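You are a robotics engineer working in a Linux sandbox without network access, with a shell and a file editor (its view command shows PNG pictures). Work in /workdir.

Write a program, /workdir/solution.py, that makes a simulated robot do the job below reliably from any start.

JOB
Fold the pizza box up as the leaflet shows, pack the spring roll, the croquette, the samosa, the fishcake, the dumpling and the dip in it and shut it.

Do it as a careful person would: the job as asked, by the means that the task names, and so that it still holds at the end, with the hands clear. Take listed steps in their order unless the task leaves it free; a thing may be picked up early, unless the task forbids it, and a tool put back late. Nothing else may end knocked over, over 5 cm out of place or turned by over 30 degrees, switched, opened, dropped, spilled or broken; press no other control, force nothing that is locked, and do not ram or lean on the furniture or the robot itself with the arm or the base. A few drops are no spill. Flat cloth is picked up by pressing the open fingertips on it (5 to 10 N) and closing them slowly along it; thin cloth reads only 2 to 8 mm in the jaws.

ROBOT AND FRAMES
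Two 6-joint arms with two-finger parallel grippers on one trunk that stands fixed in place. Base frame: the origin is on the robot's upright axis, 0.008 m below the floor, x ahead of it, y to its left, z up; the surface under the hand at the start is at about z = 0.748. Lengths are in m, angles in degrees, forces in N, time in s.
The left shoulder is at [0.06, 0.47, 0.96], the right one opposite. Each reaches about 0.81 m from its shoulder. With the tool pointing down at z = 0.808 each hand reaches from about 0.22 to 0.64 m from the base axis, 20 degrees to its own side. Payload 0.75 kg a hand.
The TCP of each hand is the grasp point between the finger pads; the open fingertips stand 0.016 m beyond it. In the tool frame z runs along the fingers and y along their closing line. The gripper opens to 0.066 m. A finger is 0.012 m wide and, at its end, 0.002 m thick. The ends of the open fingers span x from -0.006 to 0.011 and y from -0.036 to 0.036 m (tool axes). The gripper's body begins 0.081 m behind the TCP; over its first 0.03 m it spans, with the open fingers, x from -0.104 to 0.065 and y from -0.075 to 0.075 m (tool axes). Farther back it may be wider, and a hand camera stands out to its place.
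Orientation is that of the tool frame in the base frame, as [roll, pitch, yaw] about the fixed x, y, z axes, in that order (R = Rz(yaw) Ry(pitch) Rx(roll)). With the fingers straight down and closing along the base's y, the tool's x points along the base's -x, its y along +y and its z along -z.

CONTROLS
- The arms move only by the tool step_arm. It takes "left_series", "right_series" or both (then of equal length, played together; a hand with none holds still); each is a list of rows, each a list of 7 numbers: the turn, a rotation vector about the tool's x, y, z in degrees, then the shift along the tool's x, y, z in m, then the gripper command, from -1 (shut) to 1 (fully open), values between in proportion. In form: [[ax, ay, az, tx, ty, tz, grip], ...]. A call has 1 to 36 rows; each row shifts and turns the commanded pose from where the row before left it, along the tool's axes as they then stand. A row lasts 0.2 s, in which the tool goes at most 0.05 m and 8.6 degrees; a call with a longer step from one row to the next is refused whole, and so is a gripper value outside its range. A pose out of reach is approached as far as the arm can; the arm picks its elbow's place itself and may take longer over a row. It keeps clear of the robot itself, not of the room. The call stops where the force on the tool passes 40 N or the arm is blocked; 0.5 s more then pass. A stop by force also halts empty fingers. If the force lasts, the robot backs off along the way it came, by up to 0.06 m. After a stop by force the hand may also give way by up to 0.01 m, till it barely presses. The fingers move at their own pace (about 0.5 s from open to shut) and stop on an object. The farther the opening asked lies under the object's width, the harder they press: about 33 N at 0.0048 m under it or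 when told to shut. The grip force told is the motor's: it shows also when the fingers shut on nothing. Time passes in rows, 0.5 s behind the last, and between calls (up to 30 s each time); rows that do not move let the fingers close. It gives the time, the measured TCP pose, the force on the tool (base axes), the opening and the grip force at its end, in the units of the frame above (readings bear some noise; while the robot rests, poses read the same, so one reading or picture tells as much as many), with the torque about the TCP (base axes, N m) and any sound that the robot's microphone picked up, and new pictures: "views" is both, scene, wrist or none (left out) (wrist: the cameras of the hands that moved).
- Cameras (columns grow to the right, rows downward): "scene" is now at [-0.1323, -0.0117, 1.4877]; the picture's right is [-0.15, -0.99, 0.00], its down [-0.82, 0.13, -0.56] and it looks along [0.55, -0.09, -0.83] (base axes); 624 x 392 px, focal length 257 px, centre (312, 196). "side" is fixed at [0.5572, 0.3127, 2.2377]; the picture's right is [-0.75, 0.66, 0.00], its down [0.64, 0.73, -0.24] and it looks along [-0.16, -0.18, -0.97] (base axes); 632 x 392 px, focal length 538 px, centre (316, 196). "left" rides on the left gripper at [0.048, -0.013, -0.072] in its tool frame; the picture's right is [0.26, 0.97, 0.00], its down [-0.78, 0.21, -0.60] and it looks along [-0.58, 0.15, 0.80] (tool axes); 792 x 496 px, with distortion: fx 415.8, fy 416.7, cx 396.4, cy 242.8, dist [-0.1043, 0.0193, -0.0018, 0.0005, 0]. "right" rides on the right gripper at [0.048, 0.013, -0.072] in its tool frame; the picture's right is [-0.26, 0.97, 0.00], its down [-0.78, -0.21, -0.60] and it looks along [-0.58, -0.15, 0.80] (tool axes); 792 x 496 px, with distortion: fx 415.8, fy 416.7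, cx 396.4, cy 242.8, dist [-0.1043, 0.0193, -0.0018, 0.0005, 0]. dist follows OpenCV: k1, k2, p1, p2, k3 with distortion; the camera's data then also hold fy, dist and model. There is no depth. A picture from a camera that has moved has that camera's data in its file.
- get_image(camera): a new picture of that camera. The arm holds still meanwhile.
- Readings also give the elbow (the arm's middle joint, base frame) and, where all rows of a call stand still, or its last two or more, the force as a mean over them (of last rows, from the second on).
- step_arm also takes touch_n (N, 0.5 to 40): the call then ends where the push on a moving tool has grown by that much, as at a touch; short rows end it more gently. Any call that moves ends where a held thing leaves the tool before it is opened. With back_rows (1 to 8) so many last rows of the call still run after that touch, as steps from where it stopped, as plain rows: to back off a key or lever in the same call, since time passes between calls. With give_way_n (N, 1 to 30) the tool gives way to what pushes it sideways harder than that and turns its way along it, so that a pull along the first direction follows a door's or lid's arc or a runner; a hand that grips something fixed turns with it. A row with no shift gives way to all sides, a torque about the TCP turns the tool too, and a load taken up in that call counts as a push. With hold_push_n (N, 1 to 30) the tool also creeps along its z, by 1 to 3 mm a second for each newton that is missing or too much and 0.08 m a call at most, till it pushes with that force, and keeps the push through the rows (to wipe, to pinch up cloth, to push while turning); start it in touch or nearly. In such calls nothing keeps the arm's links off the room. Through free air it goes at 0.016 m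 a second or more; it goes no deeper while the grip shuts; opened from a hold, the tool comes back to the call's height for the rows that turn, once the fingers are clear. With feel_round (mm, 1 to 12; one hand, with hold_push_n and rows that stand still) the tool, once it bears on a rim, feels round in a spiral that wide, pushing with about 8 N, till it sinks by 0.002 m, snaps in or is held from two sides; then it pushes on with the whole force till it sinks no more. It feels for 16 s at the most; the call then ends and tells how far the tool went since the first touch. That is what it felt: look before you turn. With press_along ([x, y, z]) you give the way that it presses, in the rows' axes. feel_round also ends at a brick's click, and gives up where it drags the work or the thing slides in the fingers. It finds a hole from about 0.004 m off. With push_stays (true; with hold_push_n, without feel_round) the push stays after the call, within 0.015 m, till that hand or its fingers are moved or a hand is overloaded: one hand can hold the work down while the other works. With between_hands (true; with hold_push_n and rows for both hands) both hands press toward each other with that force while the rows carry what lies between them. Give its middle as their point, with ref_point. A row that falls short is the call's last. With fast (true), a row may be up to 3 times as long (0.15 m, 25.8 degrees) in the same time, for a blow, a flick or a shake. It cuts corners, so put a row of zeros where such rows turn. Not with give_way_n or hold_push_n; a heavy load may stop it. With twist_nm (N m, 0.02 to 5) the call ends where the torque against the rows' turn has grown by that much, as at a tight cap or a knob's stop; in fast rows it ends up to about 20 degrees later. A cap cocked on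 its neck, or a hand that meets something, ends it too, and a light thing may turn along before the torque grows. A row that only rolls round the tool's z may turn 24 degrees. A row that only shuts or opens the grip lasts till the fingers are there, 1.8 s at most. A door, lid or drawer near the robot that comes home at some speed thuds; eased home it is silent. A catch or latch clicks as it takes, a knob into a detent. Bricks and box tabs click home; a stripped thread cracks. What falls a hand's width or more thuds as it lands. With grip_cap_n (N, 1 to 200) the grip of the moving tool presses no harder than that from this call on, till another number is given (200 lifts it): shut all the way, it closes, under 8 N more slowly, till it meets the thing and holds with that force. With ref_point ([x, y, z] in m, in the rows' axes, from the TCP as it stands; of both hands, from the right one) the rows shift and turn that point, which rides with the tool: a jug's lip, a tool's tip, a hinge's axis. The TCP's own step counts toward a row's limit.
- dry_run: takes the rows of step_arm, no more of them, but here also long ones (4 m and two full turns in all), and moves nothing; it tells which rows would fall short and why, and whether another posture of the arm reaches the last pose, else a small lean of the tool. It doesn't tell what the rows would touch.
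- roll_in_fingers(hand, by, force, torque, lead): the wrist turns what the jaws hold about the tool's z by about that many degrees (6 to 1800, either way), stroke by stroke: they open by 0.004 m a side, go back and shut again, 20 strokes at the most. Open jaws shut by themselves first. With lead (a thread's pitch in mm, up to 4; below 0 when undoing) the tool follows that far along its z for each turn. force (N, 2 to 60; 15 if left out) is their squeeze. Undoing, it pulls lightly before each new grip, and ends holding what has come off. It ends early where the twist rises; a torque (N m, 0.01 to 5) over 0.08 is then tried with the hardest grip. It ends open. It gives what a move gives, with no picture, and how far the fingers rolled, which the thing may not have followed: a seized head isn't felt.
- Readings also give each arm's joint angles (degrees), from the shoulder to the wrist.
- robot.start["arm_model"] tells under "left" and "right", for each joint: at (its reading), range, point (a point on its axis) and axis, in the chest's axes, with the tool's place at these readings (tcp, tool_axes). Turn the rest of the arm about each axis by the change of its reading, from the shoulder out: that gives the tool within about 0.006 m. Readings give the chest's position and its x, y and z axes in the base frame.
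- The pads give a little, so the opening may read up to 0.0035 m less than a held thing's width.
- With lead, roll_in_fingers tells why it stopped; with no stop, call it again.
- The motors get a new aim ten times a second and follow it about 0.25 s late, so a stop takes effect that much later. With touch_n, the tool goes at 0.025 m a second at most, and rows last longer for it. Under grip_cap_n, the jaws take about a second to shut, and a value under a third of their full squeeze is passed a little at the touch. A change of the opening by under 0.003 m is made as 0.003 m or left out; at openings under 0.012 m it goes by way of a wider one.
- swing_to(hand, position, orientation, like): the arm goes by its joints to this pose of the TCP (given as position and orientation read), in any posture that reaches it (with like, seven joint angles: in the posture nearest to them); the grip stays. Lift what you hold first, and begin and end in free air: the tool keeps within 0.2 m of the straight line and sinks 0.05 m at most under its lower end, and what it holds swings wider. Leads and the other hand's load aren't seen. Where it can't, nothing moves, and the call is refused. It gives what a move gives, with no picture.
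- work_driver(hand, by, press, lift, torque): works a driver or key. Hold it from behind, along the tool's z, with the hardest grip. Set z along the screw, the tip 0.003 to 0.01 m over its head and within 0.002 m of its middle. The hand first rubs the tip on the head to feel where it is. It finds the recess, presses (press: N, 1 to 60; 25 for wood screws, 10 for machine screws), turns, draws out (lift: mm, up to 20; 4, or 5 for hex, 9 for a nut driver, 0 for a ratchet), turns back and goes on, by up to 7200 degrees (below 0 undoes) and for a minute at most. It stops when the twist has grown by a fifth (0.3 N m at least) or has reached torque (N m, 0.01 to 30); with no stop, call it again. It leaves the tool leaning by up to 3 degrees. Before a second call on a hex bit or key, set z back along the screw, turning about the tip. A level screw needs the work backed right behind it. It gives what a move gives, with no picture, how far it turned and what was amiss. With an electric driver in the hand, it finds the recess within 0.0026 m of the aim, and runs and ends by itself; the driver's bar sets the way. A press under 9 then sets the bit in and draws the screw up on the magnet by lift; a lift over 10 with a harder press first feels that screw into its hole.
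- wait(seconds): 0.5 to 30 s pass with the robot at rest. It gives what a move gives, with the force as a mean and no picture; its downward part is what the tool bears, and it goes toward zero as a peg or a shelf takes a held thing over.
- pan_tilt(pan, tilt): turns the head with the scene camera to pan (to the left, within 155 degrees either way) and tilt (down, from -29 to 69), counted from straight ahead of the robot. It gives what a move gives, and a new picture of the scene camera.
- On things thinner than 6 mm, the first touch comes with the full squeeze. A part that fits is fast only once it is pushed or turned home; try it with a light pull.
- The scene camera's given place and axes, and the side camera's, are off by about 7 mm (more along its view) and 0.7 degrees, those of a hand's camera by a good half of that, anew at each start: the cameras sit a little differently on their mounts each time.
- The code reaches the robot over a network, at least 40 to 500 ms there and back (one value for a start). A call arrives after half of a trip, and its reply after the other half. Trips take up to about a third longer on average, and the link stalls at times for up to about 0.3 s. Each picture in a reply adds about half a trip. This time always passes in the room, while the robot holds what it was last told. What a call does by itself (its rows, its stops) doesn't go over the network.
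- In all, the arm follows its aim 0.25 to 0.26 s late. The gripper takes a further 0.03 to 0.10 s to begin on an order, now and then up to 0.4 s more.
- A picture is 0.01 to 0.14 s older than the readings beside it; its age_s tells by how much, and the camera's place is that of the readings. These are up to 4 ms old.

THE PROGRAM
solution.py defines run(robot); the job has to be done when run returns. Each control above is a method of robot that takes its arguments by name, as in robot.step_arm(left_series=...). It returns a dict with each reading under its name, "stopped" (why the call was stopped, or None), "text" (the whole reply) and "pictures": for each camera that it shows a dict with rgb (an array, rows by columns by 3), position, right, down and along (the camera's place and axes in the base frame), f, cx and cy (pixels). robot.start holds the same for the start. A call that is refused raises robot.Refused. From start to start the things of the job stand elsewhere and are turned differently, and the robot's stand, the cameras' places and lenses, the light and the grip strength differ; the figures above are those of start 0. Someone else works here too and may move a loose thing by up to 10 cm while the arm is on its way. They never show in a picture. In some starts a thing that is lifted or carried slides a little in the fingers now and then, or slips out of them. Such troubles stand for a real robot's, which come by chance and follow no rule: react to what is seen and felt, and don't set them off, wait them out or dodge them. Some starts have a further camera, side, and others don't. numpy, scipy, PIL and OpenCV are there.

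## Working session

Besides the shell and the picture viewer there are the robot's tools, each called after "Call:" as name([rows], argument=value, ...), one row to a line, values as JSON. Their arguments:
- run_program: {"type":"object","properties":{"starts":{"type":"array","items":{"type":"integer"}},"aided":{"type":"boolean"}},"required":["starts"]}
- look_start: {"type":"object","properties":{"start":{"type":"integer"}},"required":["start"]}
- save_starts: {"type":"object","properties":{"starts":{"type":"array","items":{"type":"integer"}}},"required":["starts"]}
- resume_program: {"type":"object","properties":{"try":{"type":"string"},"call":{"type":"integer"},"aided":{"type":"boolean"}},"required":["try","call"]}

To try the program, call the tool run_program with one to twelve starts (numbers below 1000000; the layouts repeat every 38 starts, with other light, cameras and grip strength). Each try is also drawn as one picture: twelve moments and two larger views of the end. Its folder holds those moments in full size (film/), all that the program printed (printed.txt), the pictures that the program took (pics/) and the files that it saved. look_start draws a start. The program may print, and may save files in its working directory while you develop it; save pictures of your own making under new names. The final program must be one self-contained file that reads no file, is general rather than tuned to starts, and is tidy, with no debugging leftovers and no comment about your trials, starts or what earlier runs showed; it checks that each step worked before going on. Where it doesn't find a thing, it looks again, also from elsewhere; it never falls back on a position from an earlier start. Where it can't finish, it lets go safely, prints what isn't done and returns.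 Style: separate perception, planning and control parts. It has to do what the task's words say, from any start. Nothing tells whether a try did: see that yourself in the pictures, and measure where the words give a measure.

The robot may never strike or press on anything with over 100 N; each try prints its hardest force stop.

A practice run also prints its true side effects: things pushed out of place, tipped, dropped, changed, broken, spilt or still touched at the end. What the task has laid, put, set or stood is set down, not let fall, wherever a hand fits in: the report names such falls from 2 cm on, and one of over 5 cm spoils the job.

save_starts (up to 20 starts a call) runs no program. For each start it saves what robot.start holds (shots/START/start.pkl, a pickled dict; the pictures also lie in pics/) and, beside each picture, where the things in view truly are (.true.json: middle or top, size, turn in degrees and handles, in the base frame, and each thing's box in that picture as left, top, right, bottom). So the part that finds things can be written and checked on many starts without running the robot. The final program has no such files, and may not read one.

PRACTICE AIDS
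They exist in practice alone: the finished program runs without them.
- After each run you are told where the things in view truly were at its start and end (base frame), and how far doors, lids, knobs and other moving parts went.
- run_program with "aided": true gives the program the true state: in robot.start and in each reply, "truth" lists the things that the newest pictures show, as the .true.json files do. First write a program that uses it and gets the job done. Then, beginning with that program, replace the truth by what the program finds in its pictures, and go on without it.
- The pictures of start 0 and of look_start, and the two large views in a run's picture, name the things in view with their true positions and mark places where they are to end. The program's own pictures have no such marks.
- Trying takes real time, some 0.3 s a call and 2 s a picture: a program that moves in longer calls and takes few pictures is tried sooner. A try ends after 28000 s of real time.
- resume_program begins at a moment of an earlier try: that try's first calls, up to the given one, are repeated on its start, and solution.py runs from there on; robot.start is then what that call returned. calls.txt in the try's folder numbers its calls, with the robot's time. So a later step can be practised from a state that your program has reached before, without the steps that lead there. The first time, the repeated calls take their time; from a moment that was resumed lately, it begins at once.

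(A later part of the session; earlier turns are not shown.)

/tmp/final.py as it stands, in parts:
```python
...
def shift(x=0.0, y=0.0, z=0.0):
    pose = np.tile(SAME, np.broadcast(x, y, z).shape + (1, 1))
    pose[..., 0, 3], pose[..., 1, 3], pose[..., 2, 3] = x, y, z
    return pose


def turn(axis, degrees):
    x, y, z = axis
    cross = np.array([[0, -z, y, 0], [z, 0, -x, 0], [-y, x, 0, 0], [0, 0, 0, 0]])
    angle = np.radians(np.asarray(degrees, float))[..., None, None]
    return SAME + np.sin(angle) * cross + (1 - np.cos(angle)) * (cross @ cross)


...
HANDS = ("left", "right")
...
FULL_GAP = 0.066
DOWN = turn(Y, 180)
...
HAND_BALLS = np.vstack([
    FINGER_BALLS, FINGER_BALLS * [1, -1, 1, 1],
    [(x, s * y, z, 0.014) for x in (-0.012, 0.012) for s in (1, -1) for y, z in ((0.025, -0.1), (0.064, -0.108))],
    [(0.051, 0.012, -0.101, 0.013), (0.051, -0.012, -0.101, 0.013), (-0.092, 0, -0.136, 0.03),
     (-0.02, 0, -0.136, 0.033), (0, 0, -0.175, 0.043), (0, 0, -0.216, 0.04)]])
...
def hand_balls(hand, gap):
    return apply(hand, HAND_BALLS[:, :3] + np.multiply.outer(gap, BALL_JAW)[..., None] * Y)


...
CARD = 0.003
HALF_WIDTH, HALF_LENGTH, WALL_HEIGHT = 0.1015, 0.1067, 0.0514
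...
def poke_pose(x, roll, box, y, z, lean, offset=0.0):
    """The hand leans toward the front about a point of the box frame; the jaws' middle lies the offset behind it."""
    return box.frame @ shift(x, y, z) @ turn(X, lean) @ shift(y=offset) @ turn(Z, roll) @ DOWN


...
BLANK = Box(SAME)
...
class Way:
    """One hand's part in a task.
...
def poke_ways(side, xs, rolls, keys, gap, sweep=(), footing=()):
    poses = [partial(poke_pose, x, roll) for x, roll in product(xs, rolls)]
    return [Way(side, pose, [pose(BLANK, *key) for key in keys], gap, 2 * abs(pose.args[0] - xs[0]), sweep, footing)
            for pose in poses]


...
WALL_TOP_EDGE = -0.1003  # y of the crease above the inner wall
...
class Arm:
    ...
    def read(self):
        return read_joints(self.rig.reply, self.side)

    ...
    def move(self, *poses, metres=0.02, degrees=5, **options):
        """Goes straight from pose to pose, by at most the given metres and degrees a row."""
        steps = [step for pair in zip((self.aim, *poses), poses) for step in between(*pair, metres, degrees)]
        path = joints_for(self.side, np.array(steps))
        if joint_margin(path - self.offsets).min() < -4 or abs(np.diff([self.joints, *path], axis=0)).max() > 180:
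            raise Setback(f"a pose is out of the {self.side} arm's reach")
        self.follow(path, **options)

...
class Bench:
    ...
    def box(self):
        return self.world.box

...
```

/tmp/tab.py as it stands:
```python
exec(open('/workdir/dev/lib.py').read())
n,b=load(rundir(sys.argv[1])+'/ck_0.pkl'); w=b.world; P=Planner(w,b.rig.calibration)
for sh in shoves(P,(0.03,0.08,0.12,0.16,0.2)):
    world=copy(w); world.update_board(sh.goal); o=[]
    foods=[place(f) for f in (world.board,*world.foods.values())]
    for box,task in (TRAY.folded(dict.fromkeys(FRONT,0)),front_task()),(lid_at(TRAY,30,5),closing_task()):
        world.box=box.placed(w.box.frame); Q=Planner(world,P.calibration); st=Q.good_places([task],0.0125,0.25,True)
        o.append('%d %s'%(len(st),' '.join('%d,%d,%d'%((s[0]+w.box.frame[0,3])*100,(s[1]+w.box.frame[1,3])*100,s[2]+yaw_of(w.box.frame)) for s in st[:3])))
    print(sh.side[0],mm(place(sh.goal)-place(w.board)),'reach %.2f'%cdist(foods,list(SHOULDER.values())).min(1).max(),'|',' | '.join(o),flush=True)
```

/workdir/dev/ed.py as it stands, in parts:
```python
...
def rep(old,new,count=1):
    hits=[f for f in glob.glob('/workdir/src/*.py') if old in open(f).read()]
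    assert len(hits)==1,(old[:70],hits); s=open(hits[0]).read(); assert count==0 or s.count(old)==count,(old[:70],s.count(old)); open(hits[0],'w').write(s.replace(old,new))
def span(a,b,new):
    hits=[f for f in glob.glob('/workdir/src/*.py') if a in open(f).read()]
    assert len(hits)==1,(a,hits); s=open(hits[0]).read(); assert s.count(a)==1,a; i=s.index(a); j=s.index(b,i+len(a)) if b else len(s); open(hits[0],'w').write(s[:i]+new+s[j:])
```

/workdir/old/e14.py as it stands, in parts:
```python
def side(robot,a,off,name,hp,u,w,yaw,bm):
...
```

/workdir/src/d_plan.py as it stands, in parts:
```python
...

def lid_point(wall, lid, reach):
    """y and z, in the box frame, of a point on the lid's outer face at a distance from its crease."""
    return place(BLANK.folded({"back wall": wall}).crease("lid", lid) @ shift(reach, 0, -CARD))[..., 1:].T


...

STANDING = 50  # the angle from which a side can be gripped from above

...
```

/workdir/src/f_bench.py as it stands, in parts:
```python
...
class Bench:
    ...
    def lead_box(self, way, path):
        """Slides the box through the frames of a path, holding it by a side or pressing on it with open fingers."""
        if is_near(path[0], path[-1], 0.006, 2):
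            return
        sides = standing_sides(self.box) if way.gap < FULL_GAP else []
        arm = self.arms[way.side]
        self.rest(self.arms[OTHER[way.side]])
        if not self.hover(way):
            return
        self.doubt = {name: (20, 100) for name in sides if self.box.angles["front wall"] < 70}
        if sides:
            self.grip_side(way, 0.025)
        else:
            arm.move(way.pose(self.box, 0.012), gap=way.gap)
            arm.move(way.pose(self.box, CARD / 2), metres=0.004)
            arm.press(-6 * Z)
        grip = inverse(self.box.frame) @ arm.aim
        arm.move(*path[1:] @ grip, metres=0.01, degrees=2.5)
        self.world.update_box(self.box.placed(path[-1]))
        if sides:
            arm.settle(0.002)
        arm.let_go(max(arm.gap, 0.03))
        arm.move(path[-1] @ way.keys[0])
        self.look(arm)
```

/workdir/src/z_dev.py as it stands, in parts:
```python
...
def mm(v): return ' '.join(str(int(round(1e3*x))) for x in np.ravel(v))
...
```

```bash
cd /workdir && export OMP_NUM_THREADS=1; awk '/^\[(5[7-9][0-9]|[6-8][0-9][0-9]|9[0-3][0-9])\]/' runs/107_start395/out.txt | cut -c1-170 | grep -v NOTE | head -70; python dev/why2.py 107_395 'front_task()' '0.5,0.187,-40'
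```

```text
[570] look 41 box 514 226 y-8.4 fs=69 fbe=93
[570] CK 3 t=1163 real=1527
[573] MOVE l[ns,0,0,1] to 500 187 -40
[579] look 42 box 515 228 y-8.4
[591] look 43 box 500 189 y-39.5 ns=83 fs=84
[596] look 44 box 501 188 y-39.5
[608] look 45 box 502 186 y-38.8
[608] ready r[-0.068,0] l[ns,-0.04,0,1] l[0.068,0] l[0,90]
[624] look 46 box 508 187 y-37.6
[627] far lag 39 [-0.  2. -0.]
[628] far lag 40 [-0.  2.  0.]
[629] far lag 36 [-0.  2.  0.]
[629] blocked settle 16 36
[629] EXC [('fold_front', 2454), ('pinch_front', 2402), ('move', 1930)] Setback("a pose is out of the left arm's reach")
[642] look 47 box 517 203 y-38.4 fw=54 wt=19 iw=23
[642] MOVE l[ns,0,0,1] to 500 187 -40
[647] look 48 box 517 204 y-38.6
[665] look 49 box 500 185 y-39.9 ns=83 fs=84
[670] look 50 box 500 185 y-39.9
[683] look 51 box 502 184 y-39.6
[683] ready r[-0.068,0] l[ns,-0.04,0,1] l[0.068,0] l[0,90]
[703] look 52 box 507 185 y-38.4
[708] EXC [('fold_front', 2454), ('pinch_front', 2402), ('move', 1930)] Setback("a pose is out of the left arm's reach")
[721] look 53 box 518 216 y-37.4 fw=53 wt=44 iw=-4
[721] MOVE l[ns,0,0,1] to 500 187 -40
[726] look 54 box 518 216 y-37.6
[740] look 55 box 500 184 y-40.0 ns=83 fs=84
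[745] look 56 box 499 183 y-40.0
[756] look 57 box 502 183 y-39.6
[756] ready r[-0.068,0] l[ns,-0.04,0,1] l[0.068,0] l[0,90]
[776] look 58 box 507 184 y-38.7
[781] EXC [('fold_front', 2454), ('pinch_front', 2402), ('move', 1930)] Setback("a pose is out of the left arm's reach")
[795] look 59 box 509 195 y-39.5 fw=53 wt=19 iw=23
[800] look 60 box 509 195 y-39.6
[812] look 61 box 511 195 y-39.3
[812] ready r[-0.068,0] l[ns,-0.04,0,1] l[0.068,0] l[0,90]
[830] look 62 box 516 197 y-37.5
[835] EXC [('fold_front', 2454), ('pinch_front', 2402), ('move', 1930)] Setback("a pose is out of the left arm's reach")
[848] look 63 box 530 231 y-36.1 fw=56 wt=-3 iw=44
[848] MOVE l[ns,0,0,1] to 500 187 -40
[853] look 64 box 529 230 y-36.2
[865] look 65 box 500 187 y-39.5 ns=83 fs=84
[870] look 66 box 499 186 y-39.5
[881] look 67 box 501 185 y-39.3
[881] ready r[-0.068,0] l[ns,-0.04,0,1] l[0.068,0] l[0,90]
[901] look 68 box 505 186 y-38.1
[910] STOPPED stopped in row 4 (left hand): the held thing left the tool; the commanded pose is now the measured one
[912] STOPPED stopped in row 4 (left hand): the held thing left the tool; the commanded pose is now the measured one
[927] HEARD click, click
[932] EXC [('fold_front', 2454), ('pinch_front', 2428), ('move', 1930)] Setback("a pose is out of the left arm's reach")
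[939] far lag 44 [-0.  5. -1.]
0.5,0.187,-40 room 33.4 merit -0.65
   r[-0.068, 0] j5@2=0.4
   l['ns', -0.04, 0, 1] j5@2=3.5 spr@2.10=0.33 foot 1.51
   l[0.068, 0] j2@1=0.4 dum@1.1=-0.92
   l[0, 90] j2@1=2.4 dip@1.0=-0.42
   l[0, 270] j2@1=2.4 dip@1.0=-0.42
   l[-0.04, 90] j2@1=3.1 dip@1.9=0.03
   l[-0.04, 270] j2@1=3.1 dip@1.1=0.02
   l[0.04, 90] j2@1=1.6
   l[0.04, 270] j2@1=1.6
   l['ns', -0.04, 0, -1] j5@2=3.5 spr@2.5=0.33 foot 1.51
   l['ns', -0.04, -20, 1] j2@2=3.2 foot 1.51
   l['ns', -0.04, -20, -1] j2@2=3.2 foot 1.51
   l['ns', -0.04, -35, 1] j2@2=2.5 foot 1.51
   l['ns', -0.04, -35, -1] j2@2=2.6 foot 1.51
   l['ns', 0, 0, 1] j5@2=3.4 spr@2.9=-0.37 foot 0.79
   l['ns', 0, 0, -1] j5@2=3.4 spr@2.1=-0.37 foot 0.79
   l['ns', 0, -20, 1] j2@2=3.4 spr@2.9=-0.42 foot 0.79
   l['ns', 0, -20, -1] j2@2=3.4 spr@2.1=-0.42 foot 0.79
   l['ns', 0, -35, 1] j2@2=2.8 spr@2.9=-0.51 foot 0.79
   l['ns', 0, -35, -1] j2@2=2.8 spr@2.1=-0.51 foot 0.79
   r[0.068, 180] j5@2=-0.6 board@2.0=-0.44 dum@3.8=0.12
   l[-0.068, 180] j6@0=-0.2 spr@1.10=-0.02
   l[0, 90] j2@1=2.4 dip@1.0=-0.42
   l[0, 270] j2@1=2.4 dip@1.0=-0.42
   l[-0.04, 90] j2@1=3.1 dip@1.9=0.03
   l[-0.04, 270] j2@1=3.1 dip@1.1=0.02
   l[0.04, 90] j2@1=1.6
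   l[0.04, 270] j2@1=1.6
```

```bash
cd /workdir && export OMP_NUM_THREADS=1; cat dev/ed.py; cat > /tmp/t.py <<'E'
exec(open('/workdir/dev/lib.py').read())
for x,roll in (-0.068,0),(0.068,180):
  W=hand_balls(poke_pose(x,roll,BLANK,-0.069,0.049,43,-0.026),0.052)
  for px in 0.068,0.056:
    for tilt in 0,8,12,16:
        o=[]
        for y,z,g in (WALL_TOP_EDGE,0.085,0.062),(WALL_TOP_EDGE,0.036,0.062),(-0.097,0.007,0.025):
            B=hand_balls(shift(-np.sign(x)*px,y,z)@turn(-Y,tilt)@turn(Z,roll)@DOWN,g)
            o.append((cdist(B,W)-HAND_BALLS[:,3]-HAND_BALLS[:,3:]).min())
        print(x,px,tilt,mm(np.array(o)))
E
python /tmp/t.py; grep -n "slide_pose\|slide_ways\|poke_ways\|poke_pose" src/*.py; cat src/z_dev.py | sed -n 1,113p
```

```text
import sys,glob
def rep(old,new,count=1):
    hits=[f for f in glob.glob('/workdir/src/*.py') if old in open(f).read()]
    assert len(hits)==1,(old[:70],hits); s=open(hits[0]).read(); assert count==0 or s.count(old)==count,(old[:70],s.count(old)); open(hits[0],'w').write(s.replace(old,new))
def span(a,b,new):
    hits=[f for f in glob.glob('/workdir/src/*.py') if a in open(f).read()]
    assert len(hits)==1,(a,hits); s=open(hits[0]).read(); assert s.count(a)==1,a; i=s.index(a); j=s.index(b,i+len(a)) if b else len(s); open(hits[0],'w').write(s[:i]+new+s[j:])
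-0.068 0.068 0 6 -6 -3
-0.068 0.068 8 1 -18 -12
-0.068 0.068 12 -2 -23 -14
-0.068 0.068 16 -4 -26 -13
-0.068 0.056 0 0 -15 -12
-0.068 0.056 8 -4 -24 -16
-0.068 0.056 12 -5 -25 -15
-0.068 0.056 16 -6 -24 -15
0.068 0.068 0 6 -6 -3
0.068 0.068 8 13 8 9
0.068 0.068 12 16 15 16
0.068 0.068 16 20 22 23
0.068 0.056 0 0 -15 -12
0.068 0.056 8 6 -3 -1
0.068 0.056 12 8 4 6
0.068 0.056 16 11 10 12
src/d_plan.py:21:def poke_pose(x, roll, box, y, z, lean, offset=0.0):
src/d_plan.py:26:def slide_pose(spot, tilt, roll, box, height):
src/d_plan.py:162:            pose = partial(poke_pose, x, roll, y=y, lean=lean)
src/d_plan.py:183:def poke_ways(side, xs, rolls, keys, gap, sweep=(), footing=()):
src/d_plan.py:184:    poses = [partial(poke_pose, x, roll) for x, roll in product(xs, rolls)]
src/d_plan.py:190:def slide_ways(xs=(0, -0.04, 0.04), y=0.07, z=0):
src/d_plan.py:193:        pose = partial(slide_pose, (x, y, z), tilt, roll)
src/d_plan.py:210:    slides = slide_ways() if max(box.angles[ear] for ear in EARS) < STANDING else []
src/d_plan.py:234:        wedges = poke_ways("right", [x], [roll], [(-0.228, 0.06, 30), (-0.222, 0.005, 32), (-0.207, 0.005, 38),
src/d_plan.py:236:        pinches = poke_ways("left", [-x], [roll], [(WALL_TOP_EDGE, 0.085, 0), (-0.103, 0.006, 0)], 0.062)
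src/d_plan.py:237:        presses = poke_ways("left", (0, -0.04, 0.04), (90, 270), [(WALL_TOP_EDGE, 0.1, 0), (WALL_TOP_EDGE, 0.03, 0)], 0.0)
src/d_plan.py:267:    return poke_ways("left", xs, (0, 180), keys[:1] + keys[1:11:3] + keys[11:], 0.0,
src/d_plan.py:312:    return list(product(pushes, poke_ways("right", [0], (0, 180), BOX_STOP + tucks, 0.0)))
src/d_plan.py:317:    return [(way,) for way in poke_ways("right", [0], (0, 180), [tuck_key(*FLAP_TUCK[0]), tuck_key(*LID_HOME)], FULL_GAP)]
src/d_plan.py:510:            may_turn = ways != slide_ways()
src/d_zshove.py:72:    world, ways = planner.world, slide_ways((0,), 0, WALL_HEIGHT)

# ---- development harness ----
import pickle, builtins, time, traceback, sys
np.set_printoptions(precision=3, suppress=True, linewidth=200)
class Log:
    def __init__(s,robot):
        s.robot=robot; s.log=[]; s.start=robot.start; s.Refused=robot.Refused; s.T={}; s.age={}; s.add('start',{},robot.start)
    def add(s,n,k,r):
        s.log.append((n,k,{a:(b if a!='pictures' else {c:{x:y for x,y in p.items() if x!='rgb'} for c,p in b.items()}) for a,b in r.items() if a!='text'}))
        for c,p in r.get('pictures',{}).items():
            p['file']='c%04d_%s.jpg'%(s.n(),c); cv2.imwrite(p['file'],p['rgb'][...,::-1],[cv2.IMWRITE_JPEG_QUALITY,95,cv2.IMWRITE_JPEG_SAMPLING_FACTOR,cv2.IMWRITE_JPEG_SAMPLING_FACTOR_444])
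        if n=='step_arm': s.T={}
        for t in r.get('truth',[]) if r.get('pictures') else []: s.T[t['name'].replace('pizza box ','').replace('left','near').replace('right','far').replace('lid wing','wing')]=t
        if r.get('stopped'): dbg('STOPPED',r['stopped'][:110])
        if r.get('heard'): dbg('HEARD',r['heard'])
        for a in r:
            if 'leant' in a or 'out of reach' in a: dbg('NOTE',a,r[a])
    def n(s): return len(s.log)-1+CALL0
    def __getattr__(s,n):
        if n.startswith('__'): raise AttributeError(n)
        def f(**k):
            if TAPE and s.n()<TAPE['upto']:
                n0,k0,r=TAPE['log'][s.n()+1-TAPE['n0']]; assert n0==n,(s.n(),n0,n)
                for h in k:
                    if 'series' in h and (np.shape(k[h])!=np.shape(k0.get(h)) or abs(np.subtract(k[h],k0[h])).max()>1e-4): dbg('TAPE differs')
                r=dict(r,pictures={c:dict(p,rgb=cv2.imread(TAPE['dir']+'/c%04d_%s.jpg'%(s.n()+1,c))[...,::-1]) for c,p in r.get('pictures',{}).items()})
            else: r=getattr(s.robot,n)(**k)
            s.add(n,k,r); return r
        return f
def dbg(*a): builtins.print('[%d]'%LOG.n() if LOG else '',*a,file=OUT or sys.stdout,flush=True)
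def short(n): return ''.join(w[0] for w in n.split())+('g' if 'wing' in n else '')
def mm(v): return ' '.join(str(int(round(1e3*x))) for x in np.ravel(v))
class _P(pickle.Pickler):
    def persistent_id(s,o):
        if o is LOG and o is not None: return 'LOG'
        if (isinstance(o,type) or type(o) is type(dbg)) and globals().get(o.__name__) is o and o.__module__==Log.__module__: return o.__name__
class _U(pickle.Unpickler):
    def persistent_load(s,i): return globals()[i]
def dump(name,state):
    with open(name,'wb') as f: _P(f).dump(state)
def load(name): return _U(open(name,'rb')).load()
def checkpoint(name,state): dump('ck_%s.pkl'%name.replace(' ','_'),(LOG.n(),state)); dbg('CK',name,'t=%d real=%d'%(state.rig.reply['clock'],time.time()-T0))
def light(v): return dict(camera=v.camera,joints=v.joints,gaps=v.gaps,picture={k:x for k,x in v.picture.items() if k!='rgb'})
def box_report(b,names=()):
    T=LOG.T; t=T.get('pizza box'); s='box %s y%.1f'%(mm(place(b.frame)[:2]),yaw_of(b.frame))
    if t: s+=' err %s %.1f t%g'%(mm(place(b.frame)-t['centre']),yaw_of(b.frame)-t['yaw'],t['tilt'])
    for n in PANELS:
        tv=T.get(n,{}).get('now')
        if n in names or (tv is not None and abs(tv-b.angles[n])>6): s+=' %s%s=%d'%('' if n in names else '!',short(n),round(b.angles[n]))+('' if tv is None else '/%d'%round(tv))
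    return s
TAPE={}
def taped(): return TAPE and LOG.n()<TAPE['upto'] and 'truth' not in TAPE['log'][0][2]
def tape(d,upto):
    d='/workdir/runs/'+d; L=pickle.load(open(d+'/log.pkl','rb')); TAPE.update(dir=d,log=L,upto=upto,n0=load(d+'/ck_end.pkl')[0]-len(L)+1)
    looks={l['n']:l['result'] for l in load(d+'/looks.pkl')[2]}; f=track_box
    def g(*a,**k):
        if LOG.n()>upto: return f(*a,**k)
        if looks[LOG.n()] is None: raise Setback('taped')
        return Box(*looks[LOG.n()])
    globals()['track_box']=g
def snap(*cams):
    if 'truth' not in LOG.start or taped(): return
    for c in cams: r=LOG.get_image(camera=c)
    t=LOG.T.get('pizza box'); R=[x for n,k,x in LOG.log if 'clock' in x and 'left_wrist_force' in x][-1]; h=cams[0]
    dbg('snap',*([mm(t['centre']),'y%g t%g'%(t['yaw'],t['tilt'])] if t else []),*['%s%d'%(short(n),round(LOG.T[n]['now'])) for n in PANELS if n in LOG.T and abs(LOG.T[n]['now'])>1],'F%d,%d,%d g%.1f'%(*R[h+'_wrist_force'],R[h+'_finger_gap']*1e3))
def fsnap(arm,name):
    if 'truth' not in LOG.start or taped(): return
    LOG.get_image(camera=arm.side); t=LOG.T.get(name); dbg('  ',name,*([mm(t['centre']),'y%g t%g'%(t['yaw'],t['tilt']),'in hand',mm(apply(inverse(arm.hand),t['centre']))] if t else []),'g%.1f f%.1f'%(arm.gap*1e3,arm.rig.reply[arm.side+'_finger_force']))
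LOOKS=[]; FLOOKS=[]
def _foods(r,views,names,middle,reach,height,solids=()):
    a=(middle,reach,height,solids)
    FLOOKS.append(dict(views=[light(v) for v in views],names=list(names),args=a,truth=dict(LOG.T),result=r)); dump('flooks.pkl',FLOOKS); T=LOG.T
    dbg('foods',len(FLOOKS)-1,*[n[:3]+'%d'%(100*SCORES.get(n,0))+(':none' if n not in r else ':?' if n not in T else ':'+mm((place(r[n])-T[n]['centre'])[:2]).replace(' ',',')) for n in names])
def wrap(owner,name,after):
    get,put=(owner.__getitem__,owner.__setitem__) if isinstance(owner,dict) else (partial(getattr,owner),partial(setattr,owner)); f=get(name)
    def g(*a,**k):
        try: r=f(*a,**k)
        except Setback as e:
            if LOG: after(e,*a,**k)
            raise
        if LOG: after(r,*a,**k)
        return r
    put(name,g)
def _track(r,views,world,ranges,*a,**k):
    bad=isinstance(r,Setback); LOOKS.append(dict(n=LOG.n(),views=[light(v) for v in views],frame=world.box.frame,angles=world.box.angles,ranges=ranges,truth=dict(LOG.T),result=None if bad else (r.frame,r.angles)))
    dbg('look',len(LOOKS)-1,*(('FAIL',r,box_report(world.box,ranges)) if bad else (box_report(r,ranges),)))
def _survey(r,b):
    if isinstance(r,Setback): return
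    c=b.rig.calibration; T={t['name']:t for n,k,x in LOG.log for t in x.get('truth',[])}; LOG.T={'pizza box':T['pizza box']} if T else {}
    dbg('survey',box_report(b.box),'leaf',mm(place(b.world.leaflet)[:2]),round(yaw_of(b.world.leaflet)),'off',*[o.round(1) for o in c.offsets.values()],*[n[:2]+(str(round(1e3*np.linalg.norm((place(F)-T[n]['centre'])[:2]))) if n in T else '') for n,F in b.world.foods.items()])
def _cal(r,views,*a): dump('survey.pkl',[light(v) for v in views])
wrap(globals(),'find_foods',_foods); wrap(globals(),'track_box',_track); wrap(globals(),'calibrate',_cal); wrap(globals(),'find_things',_cal); wrap(Bench,'survey',_survey)
def wayname(w): return w.side[0]+str([short(x) if isinstance(x,str) else np.round(x,3).tolist() for x in w.pose.args]+[float(x) for x in w.pose.keywords.values()]).replace(' ','').replace("'",'').replace('.0,',',').replace('.0]',']')
wrap(Planner,'find_move',lambda r,*a:dbg('MOVE',*((r,) if isinstance(r,Setback) else (r[0] and wayname(r[0]),'to',mm(place(r[1][-1])[:2]),round(yaw_of(r[1][-1]))))))
wrap(Bench,'get_ready',lambda r,*a:isinstance(r,Setback) or dbg('ready',*[wayname(w) for w in r]))
wrap(Arm,'grip_card',lambda r,a:0.0012<a.gap<0.003 or dbg('grip gap',a.gap))
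STEPS[0]=(STEPS[0][0],Bench.survey)
def exc(e): dbg('EXC',[(f.name,f.lineno) for f in traceback.extract_tb(e.__traceback__) if f.name not in('g','run','main','steps','see_through')],repr(e))
def steps(job,a,b=99):
    for i,(text,action) in list(enumerate(STEPS))[a:b]:
        if not see_through(job,text,action): dbg('GAVE UP',text); job.rest_arms(); return
        checkpoint(str(i),job); save(job)
def save(job): pickle.dump(LOG.log,open('log.pkl','wb')); dump('looks.pkl',(job.rig.calibration,job.world,LOOKS))
LOG=OUT=None; CALL0=0; T0=time.time()
def run(robot):
    global LOG,OUT,CALL0,T0
    OUT=open('out.txt','w'); LOG=Log(robot); T0=time.time()
    if RESUME and robot.start['clock']>1:
        CALL0,job=min(map(load,RESUME),key=lambda c:sum(np.linalg.norm(np.subtract(c[1].rig.reply[h+'_position'],robot.start[h+'_position'])) for h in HANDS) if 'left_position' in robot.start else abs(c[1].rig.reply['clock']+1-robot.start['clock']))
    else: job=Bench(LOG)
    try: main(job)
    except Exception as e: exc(e)
    finally: save(job); checkpoint('end',job)
```

```bash
cd /workdir && export OMP_NUM_THREADS=1; python - <<'E'
exec(open('dev/ed.py').read())
span('def poke_pose(','def lid_point','''def poke_pose(x, roll, tilt, box, y, z, lean=0.0, offset=0.0):
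    """The hand leans toward the front about a point of the box frame; the jaws' middle lies the offset behind it.

    The tilt is toward the near side.
    """
    return box.frame @ shift(x, y, z) @ turn(X, lean) @ shift(y=offset) @ turn(-Y, tilt) @ turn(Z, roll) @ DOWN


''')
rep('pose = partial(poke_pose, x, roll, y=y, lean=lean)','pose = partial(poke_pose, x, roll, 0, y=y, lean=lean)')
span('def poke_ways(','STANDING = 50','''def poke_ways(side, xs, rolls, keys, gap, sweep=(), footing=(), tilts=(0,)):
    ways = []
    for x, roll, tilt in product(xs, rolls, tilts):
        pose = partial(poke_pose, x, roll, tilt)
        ways.append(Way(side, pose, [pose(BLANK, *key) for key in keys], gap, 2 * abs(x - xs[0]) + abs(tilt) / 80, sweep, footing))
    return ways


@cache
def slide_ways(xs=(0, -0.04, 0.04), y=0.07, z=CARD / 2):
    """Ways to press on the box at a spot with the open fingers, which touch it at the second key pose."""
    keys = [(y, z + 0.07), (y, z), (y, z - 0.01)]
    return [way for side in HANDS
            for way in poke_ways(side, xs, (0, 180), keys, FULL_GAP, footing=(-0.04, y + 0.03, 0), tilts=(0, 25))]


''')
rep('''        wedges = poke_ways("right", [x], [roll], [(-0.228, 0.06, 30), (-0.222, 0.005, 32), (-0.207, 0.005, 38),
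                                                  (-0.069, 0.045, 43, -0.026)], 0.0)''','''        wedges = poke_ways("right", [x], [roll], [(-0.228, 0.06, 30), (-0.222, 0.005, 32), (-0.207, 0.005, 38),
                                                  (-0.069, 0.045, 43, -0.026)], 0.0, tilts=(0, -14 * np.sign(x)))''')
rep('''            arm.move(way.pose(self.box, 0.012), gap=way.gap)
            arm.move(way.pose(self.box, CARD / 2), metres=0.004)''','''            arm.move(shift(z=0.01) @ self.box.frame @ way.keys[1], gap=way.gap)
            arm.move(self.box.frame @ way.keys[1], metres=0.004)''')
rep('slide_ways((0,), 0, WALL_HEIGHT)','slide_ways((0,), 0, WALL_HEIGHT + CARD / 2)')
E
sed -i 's/for sh in shoves(P,(0.03,0.08,0.12,0.16,0.2)):/for sh in [Shove("n",0,w.board),*shoves(P,(0.03,0.08,0.12,0.16,0.2))]:/' /tmp/tab.py
(timeout 560 python /tmp/tab.py 107_96 > /tmp/a.txt 2>&1; timeout 400 python /tmp/tab.py 107_271 >> /tmp/a.txt 2>&1 ) & timeout 560 python /tmp/tab.py 107_395; wait; echo; cat /tmp/a.txt
```

```text
n 0 0 0 reach 0.59 | 0  | 0 
r 23 19 0 reach 0.62 | 0  | 0 
r -19 23 0 reach 0.60 | 0  | 0 
r -23 -19 0 reach 0.57 | 0  | 0 
l 19 -23 0 reach 0.59 | 0  | 0 
r 29 12 0 reach 0.62 | 0  | 0 
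r -12 29 0 reach 0.61 | 0  | 0 
r -29 -12 0 reach 0.57 | 0  | 0 
l 12 -29 0 reach 0.58 | 0  | 0 
r 17 26 0 reach 0.62 | 0  | 0 
r -26 17 0 reach 0.59 | 0  | 0 
r -17 -26 0 reach 0.57 | 0  | 0 
l 26 -17 0 reach 0.60 | 0  | 0 
r -51 62 0 reach 0.60 | 0  | 0 
r -62 -51 0 reach 0.52 | 3 50,18,-40 50,19,-40 48,19,-32 | 22 45,12,-16 46,12,-16 43,12,-16
r 51 -62 0 reach 0.59 | 0  | 4 45,13,-16 43,13,-16 46,12,-16
r 77 33 0 reach 0.67 | 0  | 0 
r -33 77 0 reach 0.62 | 0  | 0 
r -77 -33 0 reach 0.53 | 1 50,19,-40 | 18 51,6,-8 52,4,-8 53,3,-8
l 33 -77 0 reach 0.57 | 0  | 13 46,12,-16 45,13,-16 45,12,-16
r -70 46 0 reach 0.59 | 0  | 0 
r -46 -70 0 reach 0.52 | 3 50,18,-40 50,19,-40 48,19,-32 | 29 46,12,-16 46,11,-16 45,12,-16
r 70 -46 0 reach 0.61 | 0  | 0 
r 77 -92 0 reach 0.60 | 1 50,19,-40 | 27 42,8,16 46,12,-16 47,11,-16
l 49 -115 0 reach 0.57 | 2 50,19,-40 48,19,-32 | 83 50,7,-8 46,8,0 47,7,0
r 104 -69 0 reach 0.63 | 2 46,19,-32 50,19,-40 | 2 45,13,-16 45,12,-8
r 102 -123 0 reach 0.61 | 5 50,18,-40 46,19,-32 50,19,-40 | 100 46,12,-16 45,12,-16 45,11,-16
r 65 -154 0 reach 0.56 | 5 50,18,-40 46,19,-32 50,19,-40 | 100 45,12,-16 43,12,-16 43,11,-16
r 139 -93 0 reach 0.65 | 7 46,18,-24 50,18,-40 46,19,-32 | 40 45,12,-16 43,12,-16 43,11,-16
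r 128 -154 0 reach 0.62 | 7 46,18,-24 50,18,-40 46,19,-32 | 100 46,12,-16 46,11,-16 45,12,-16
r 174 -116 0 reach 0.67 | 8 46,18,-24 50,18,-40 46,19,-32 | 100 46,12,-16 46,11,-16 45,12,-16

n 0 0 0 reach 0.64 | 0  | 0 
l 19 -23 0 reach 0.64 | 2 33,28,-16 36,31,8 | 2 31,19,-8 31,21,-8
r -29 -13 0 reach 0.61 | 0  | 0 
l 13 -29 0 reach 0.63 | 1 33,28,-16 | 2 31,19,-8 31,21,-8
l 26 -17 0 reach 0.64 | 1 33,28,-16 | 2 31,19,-8 31,21,-8
r 77 33 0 reach 0.71 | 1 33,28,-16 | 2 31,19,-8 31,21,-8
r 115 50 0 reach 0.75 | 3 33,28,-16 33,27,-16 33,26,-16 | 4 32,19,-8 31,19,-8 31,18,-8
r 153 67 0 reach 0.79 | 19 32,26,-8 36,26,-16 36,24,-16 | 10 32,19,-8 32,18,-8 31,18,-8
n 0 0 0 reach 0.67 | 0  | 0 
r -30 5 0 reach 0.64 | 0  | 0 
l -5 -30 0 reach 0.66 | 1 48,22,-56 | 0 
r 30 -5 0 reach 0.69 | 0  | 0 
r 5 30 0 reach 0.67 | 0  | 0 
r -28 14 0 reach 0.64 | 0  | 0 
r 28 -14 0 reach 0.69 | 1 48,22,-56 | 0 
r 14 28 0 reach 0.67 | 0  | 0 
l 3 -31 0 reach 0.66 | 1 48,22,-56 | 0 
r 31 3 0 reach 0.69 | 0  | 0 
r -3 31 0 reach 0.66 | 0  | 0 
r 79 -14 0 reach 0.72 | 6 48,22,-56 47,19,-56 46,18,-56 | 69 36,6,-16 36,4,-16 36,3,-16
r 74 -38 0 reach 0.71 | 6 48,22,-56 47,19,-56 46,18,-56 | 71 37,7,-16 36,6,-16 36,4,-16
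r 83 9 0 reach 0.72 | 5 48,22,-56 47,19,-56 48,23,-48 | 62 36,6,-16 36,4,-16 35,4,-16
```

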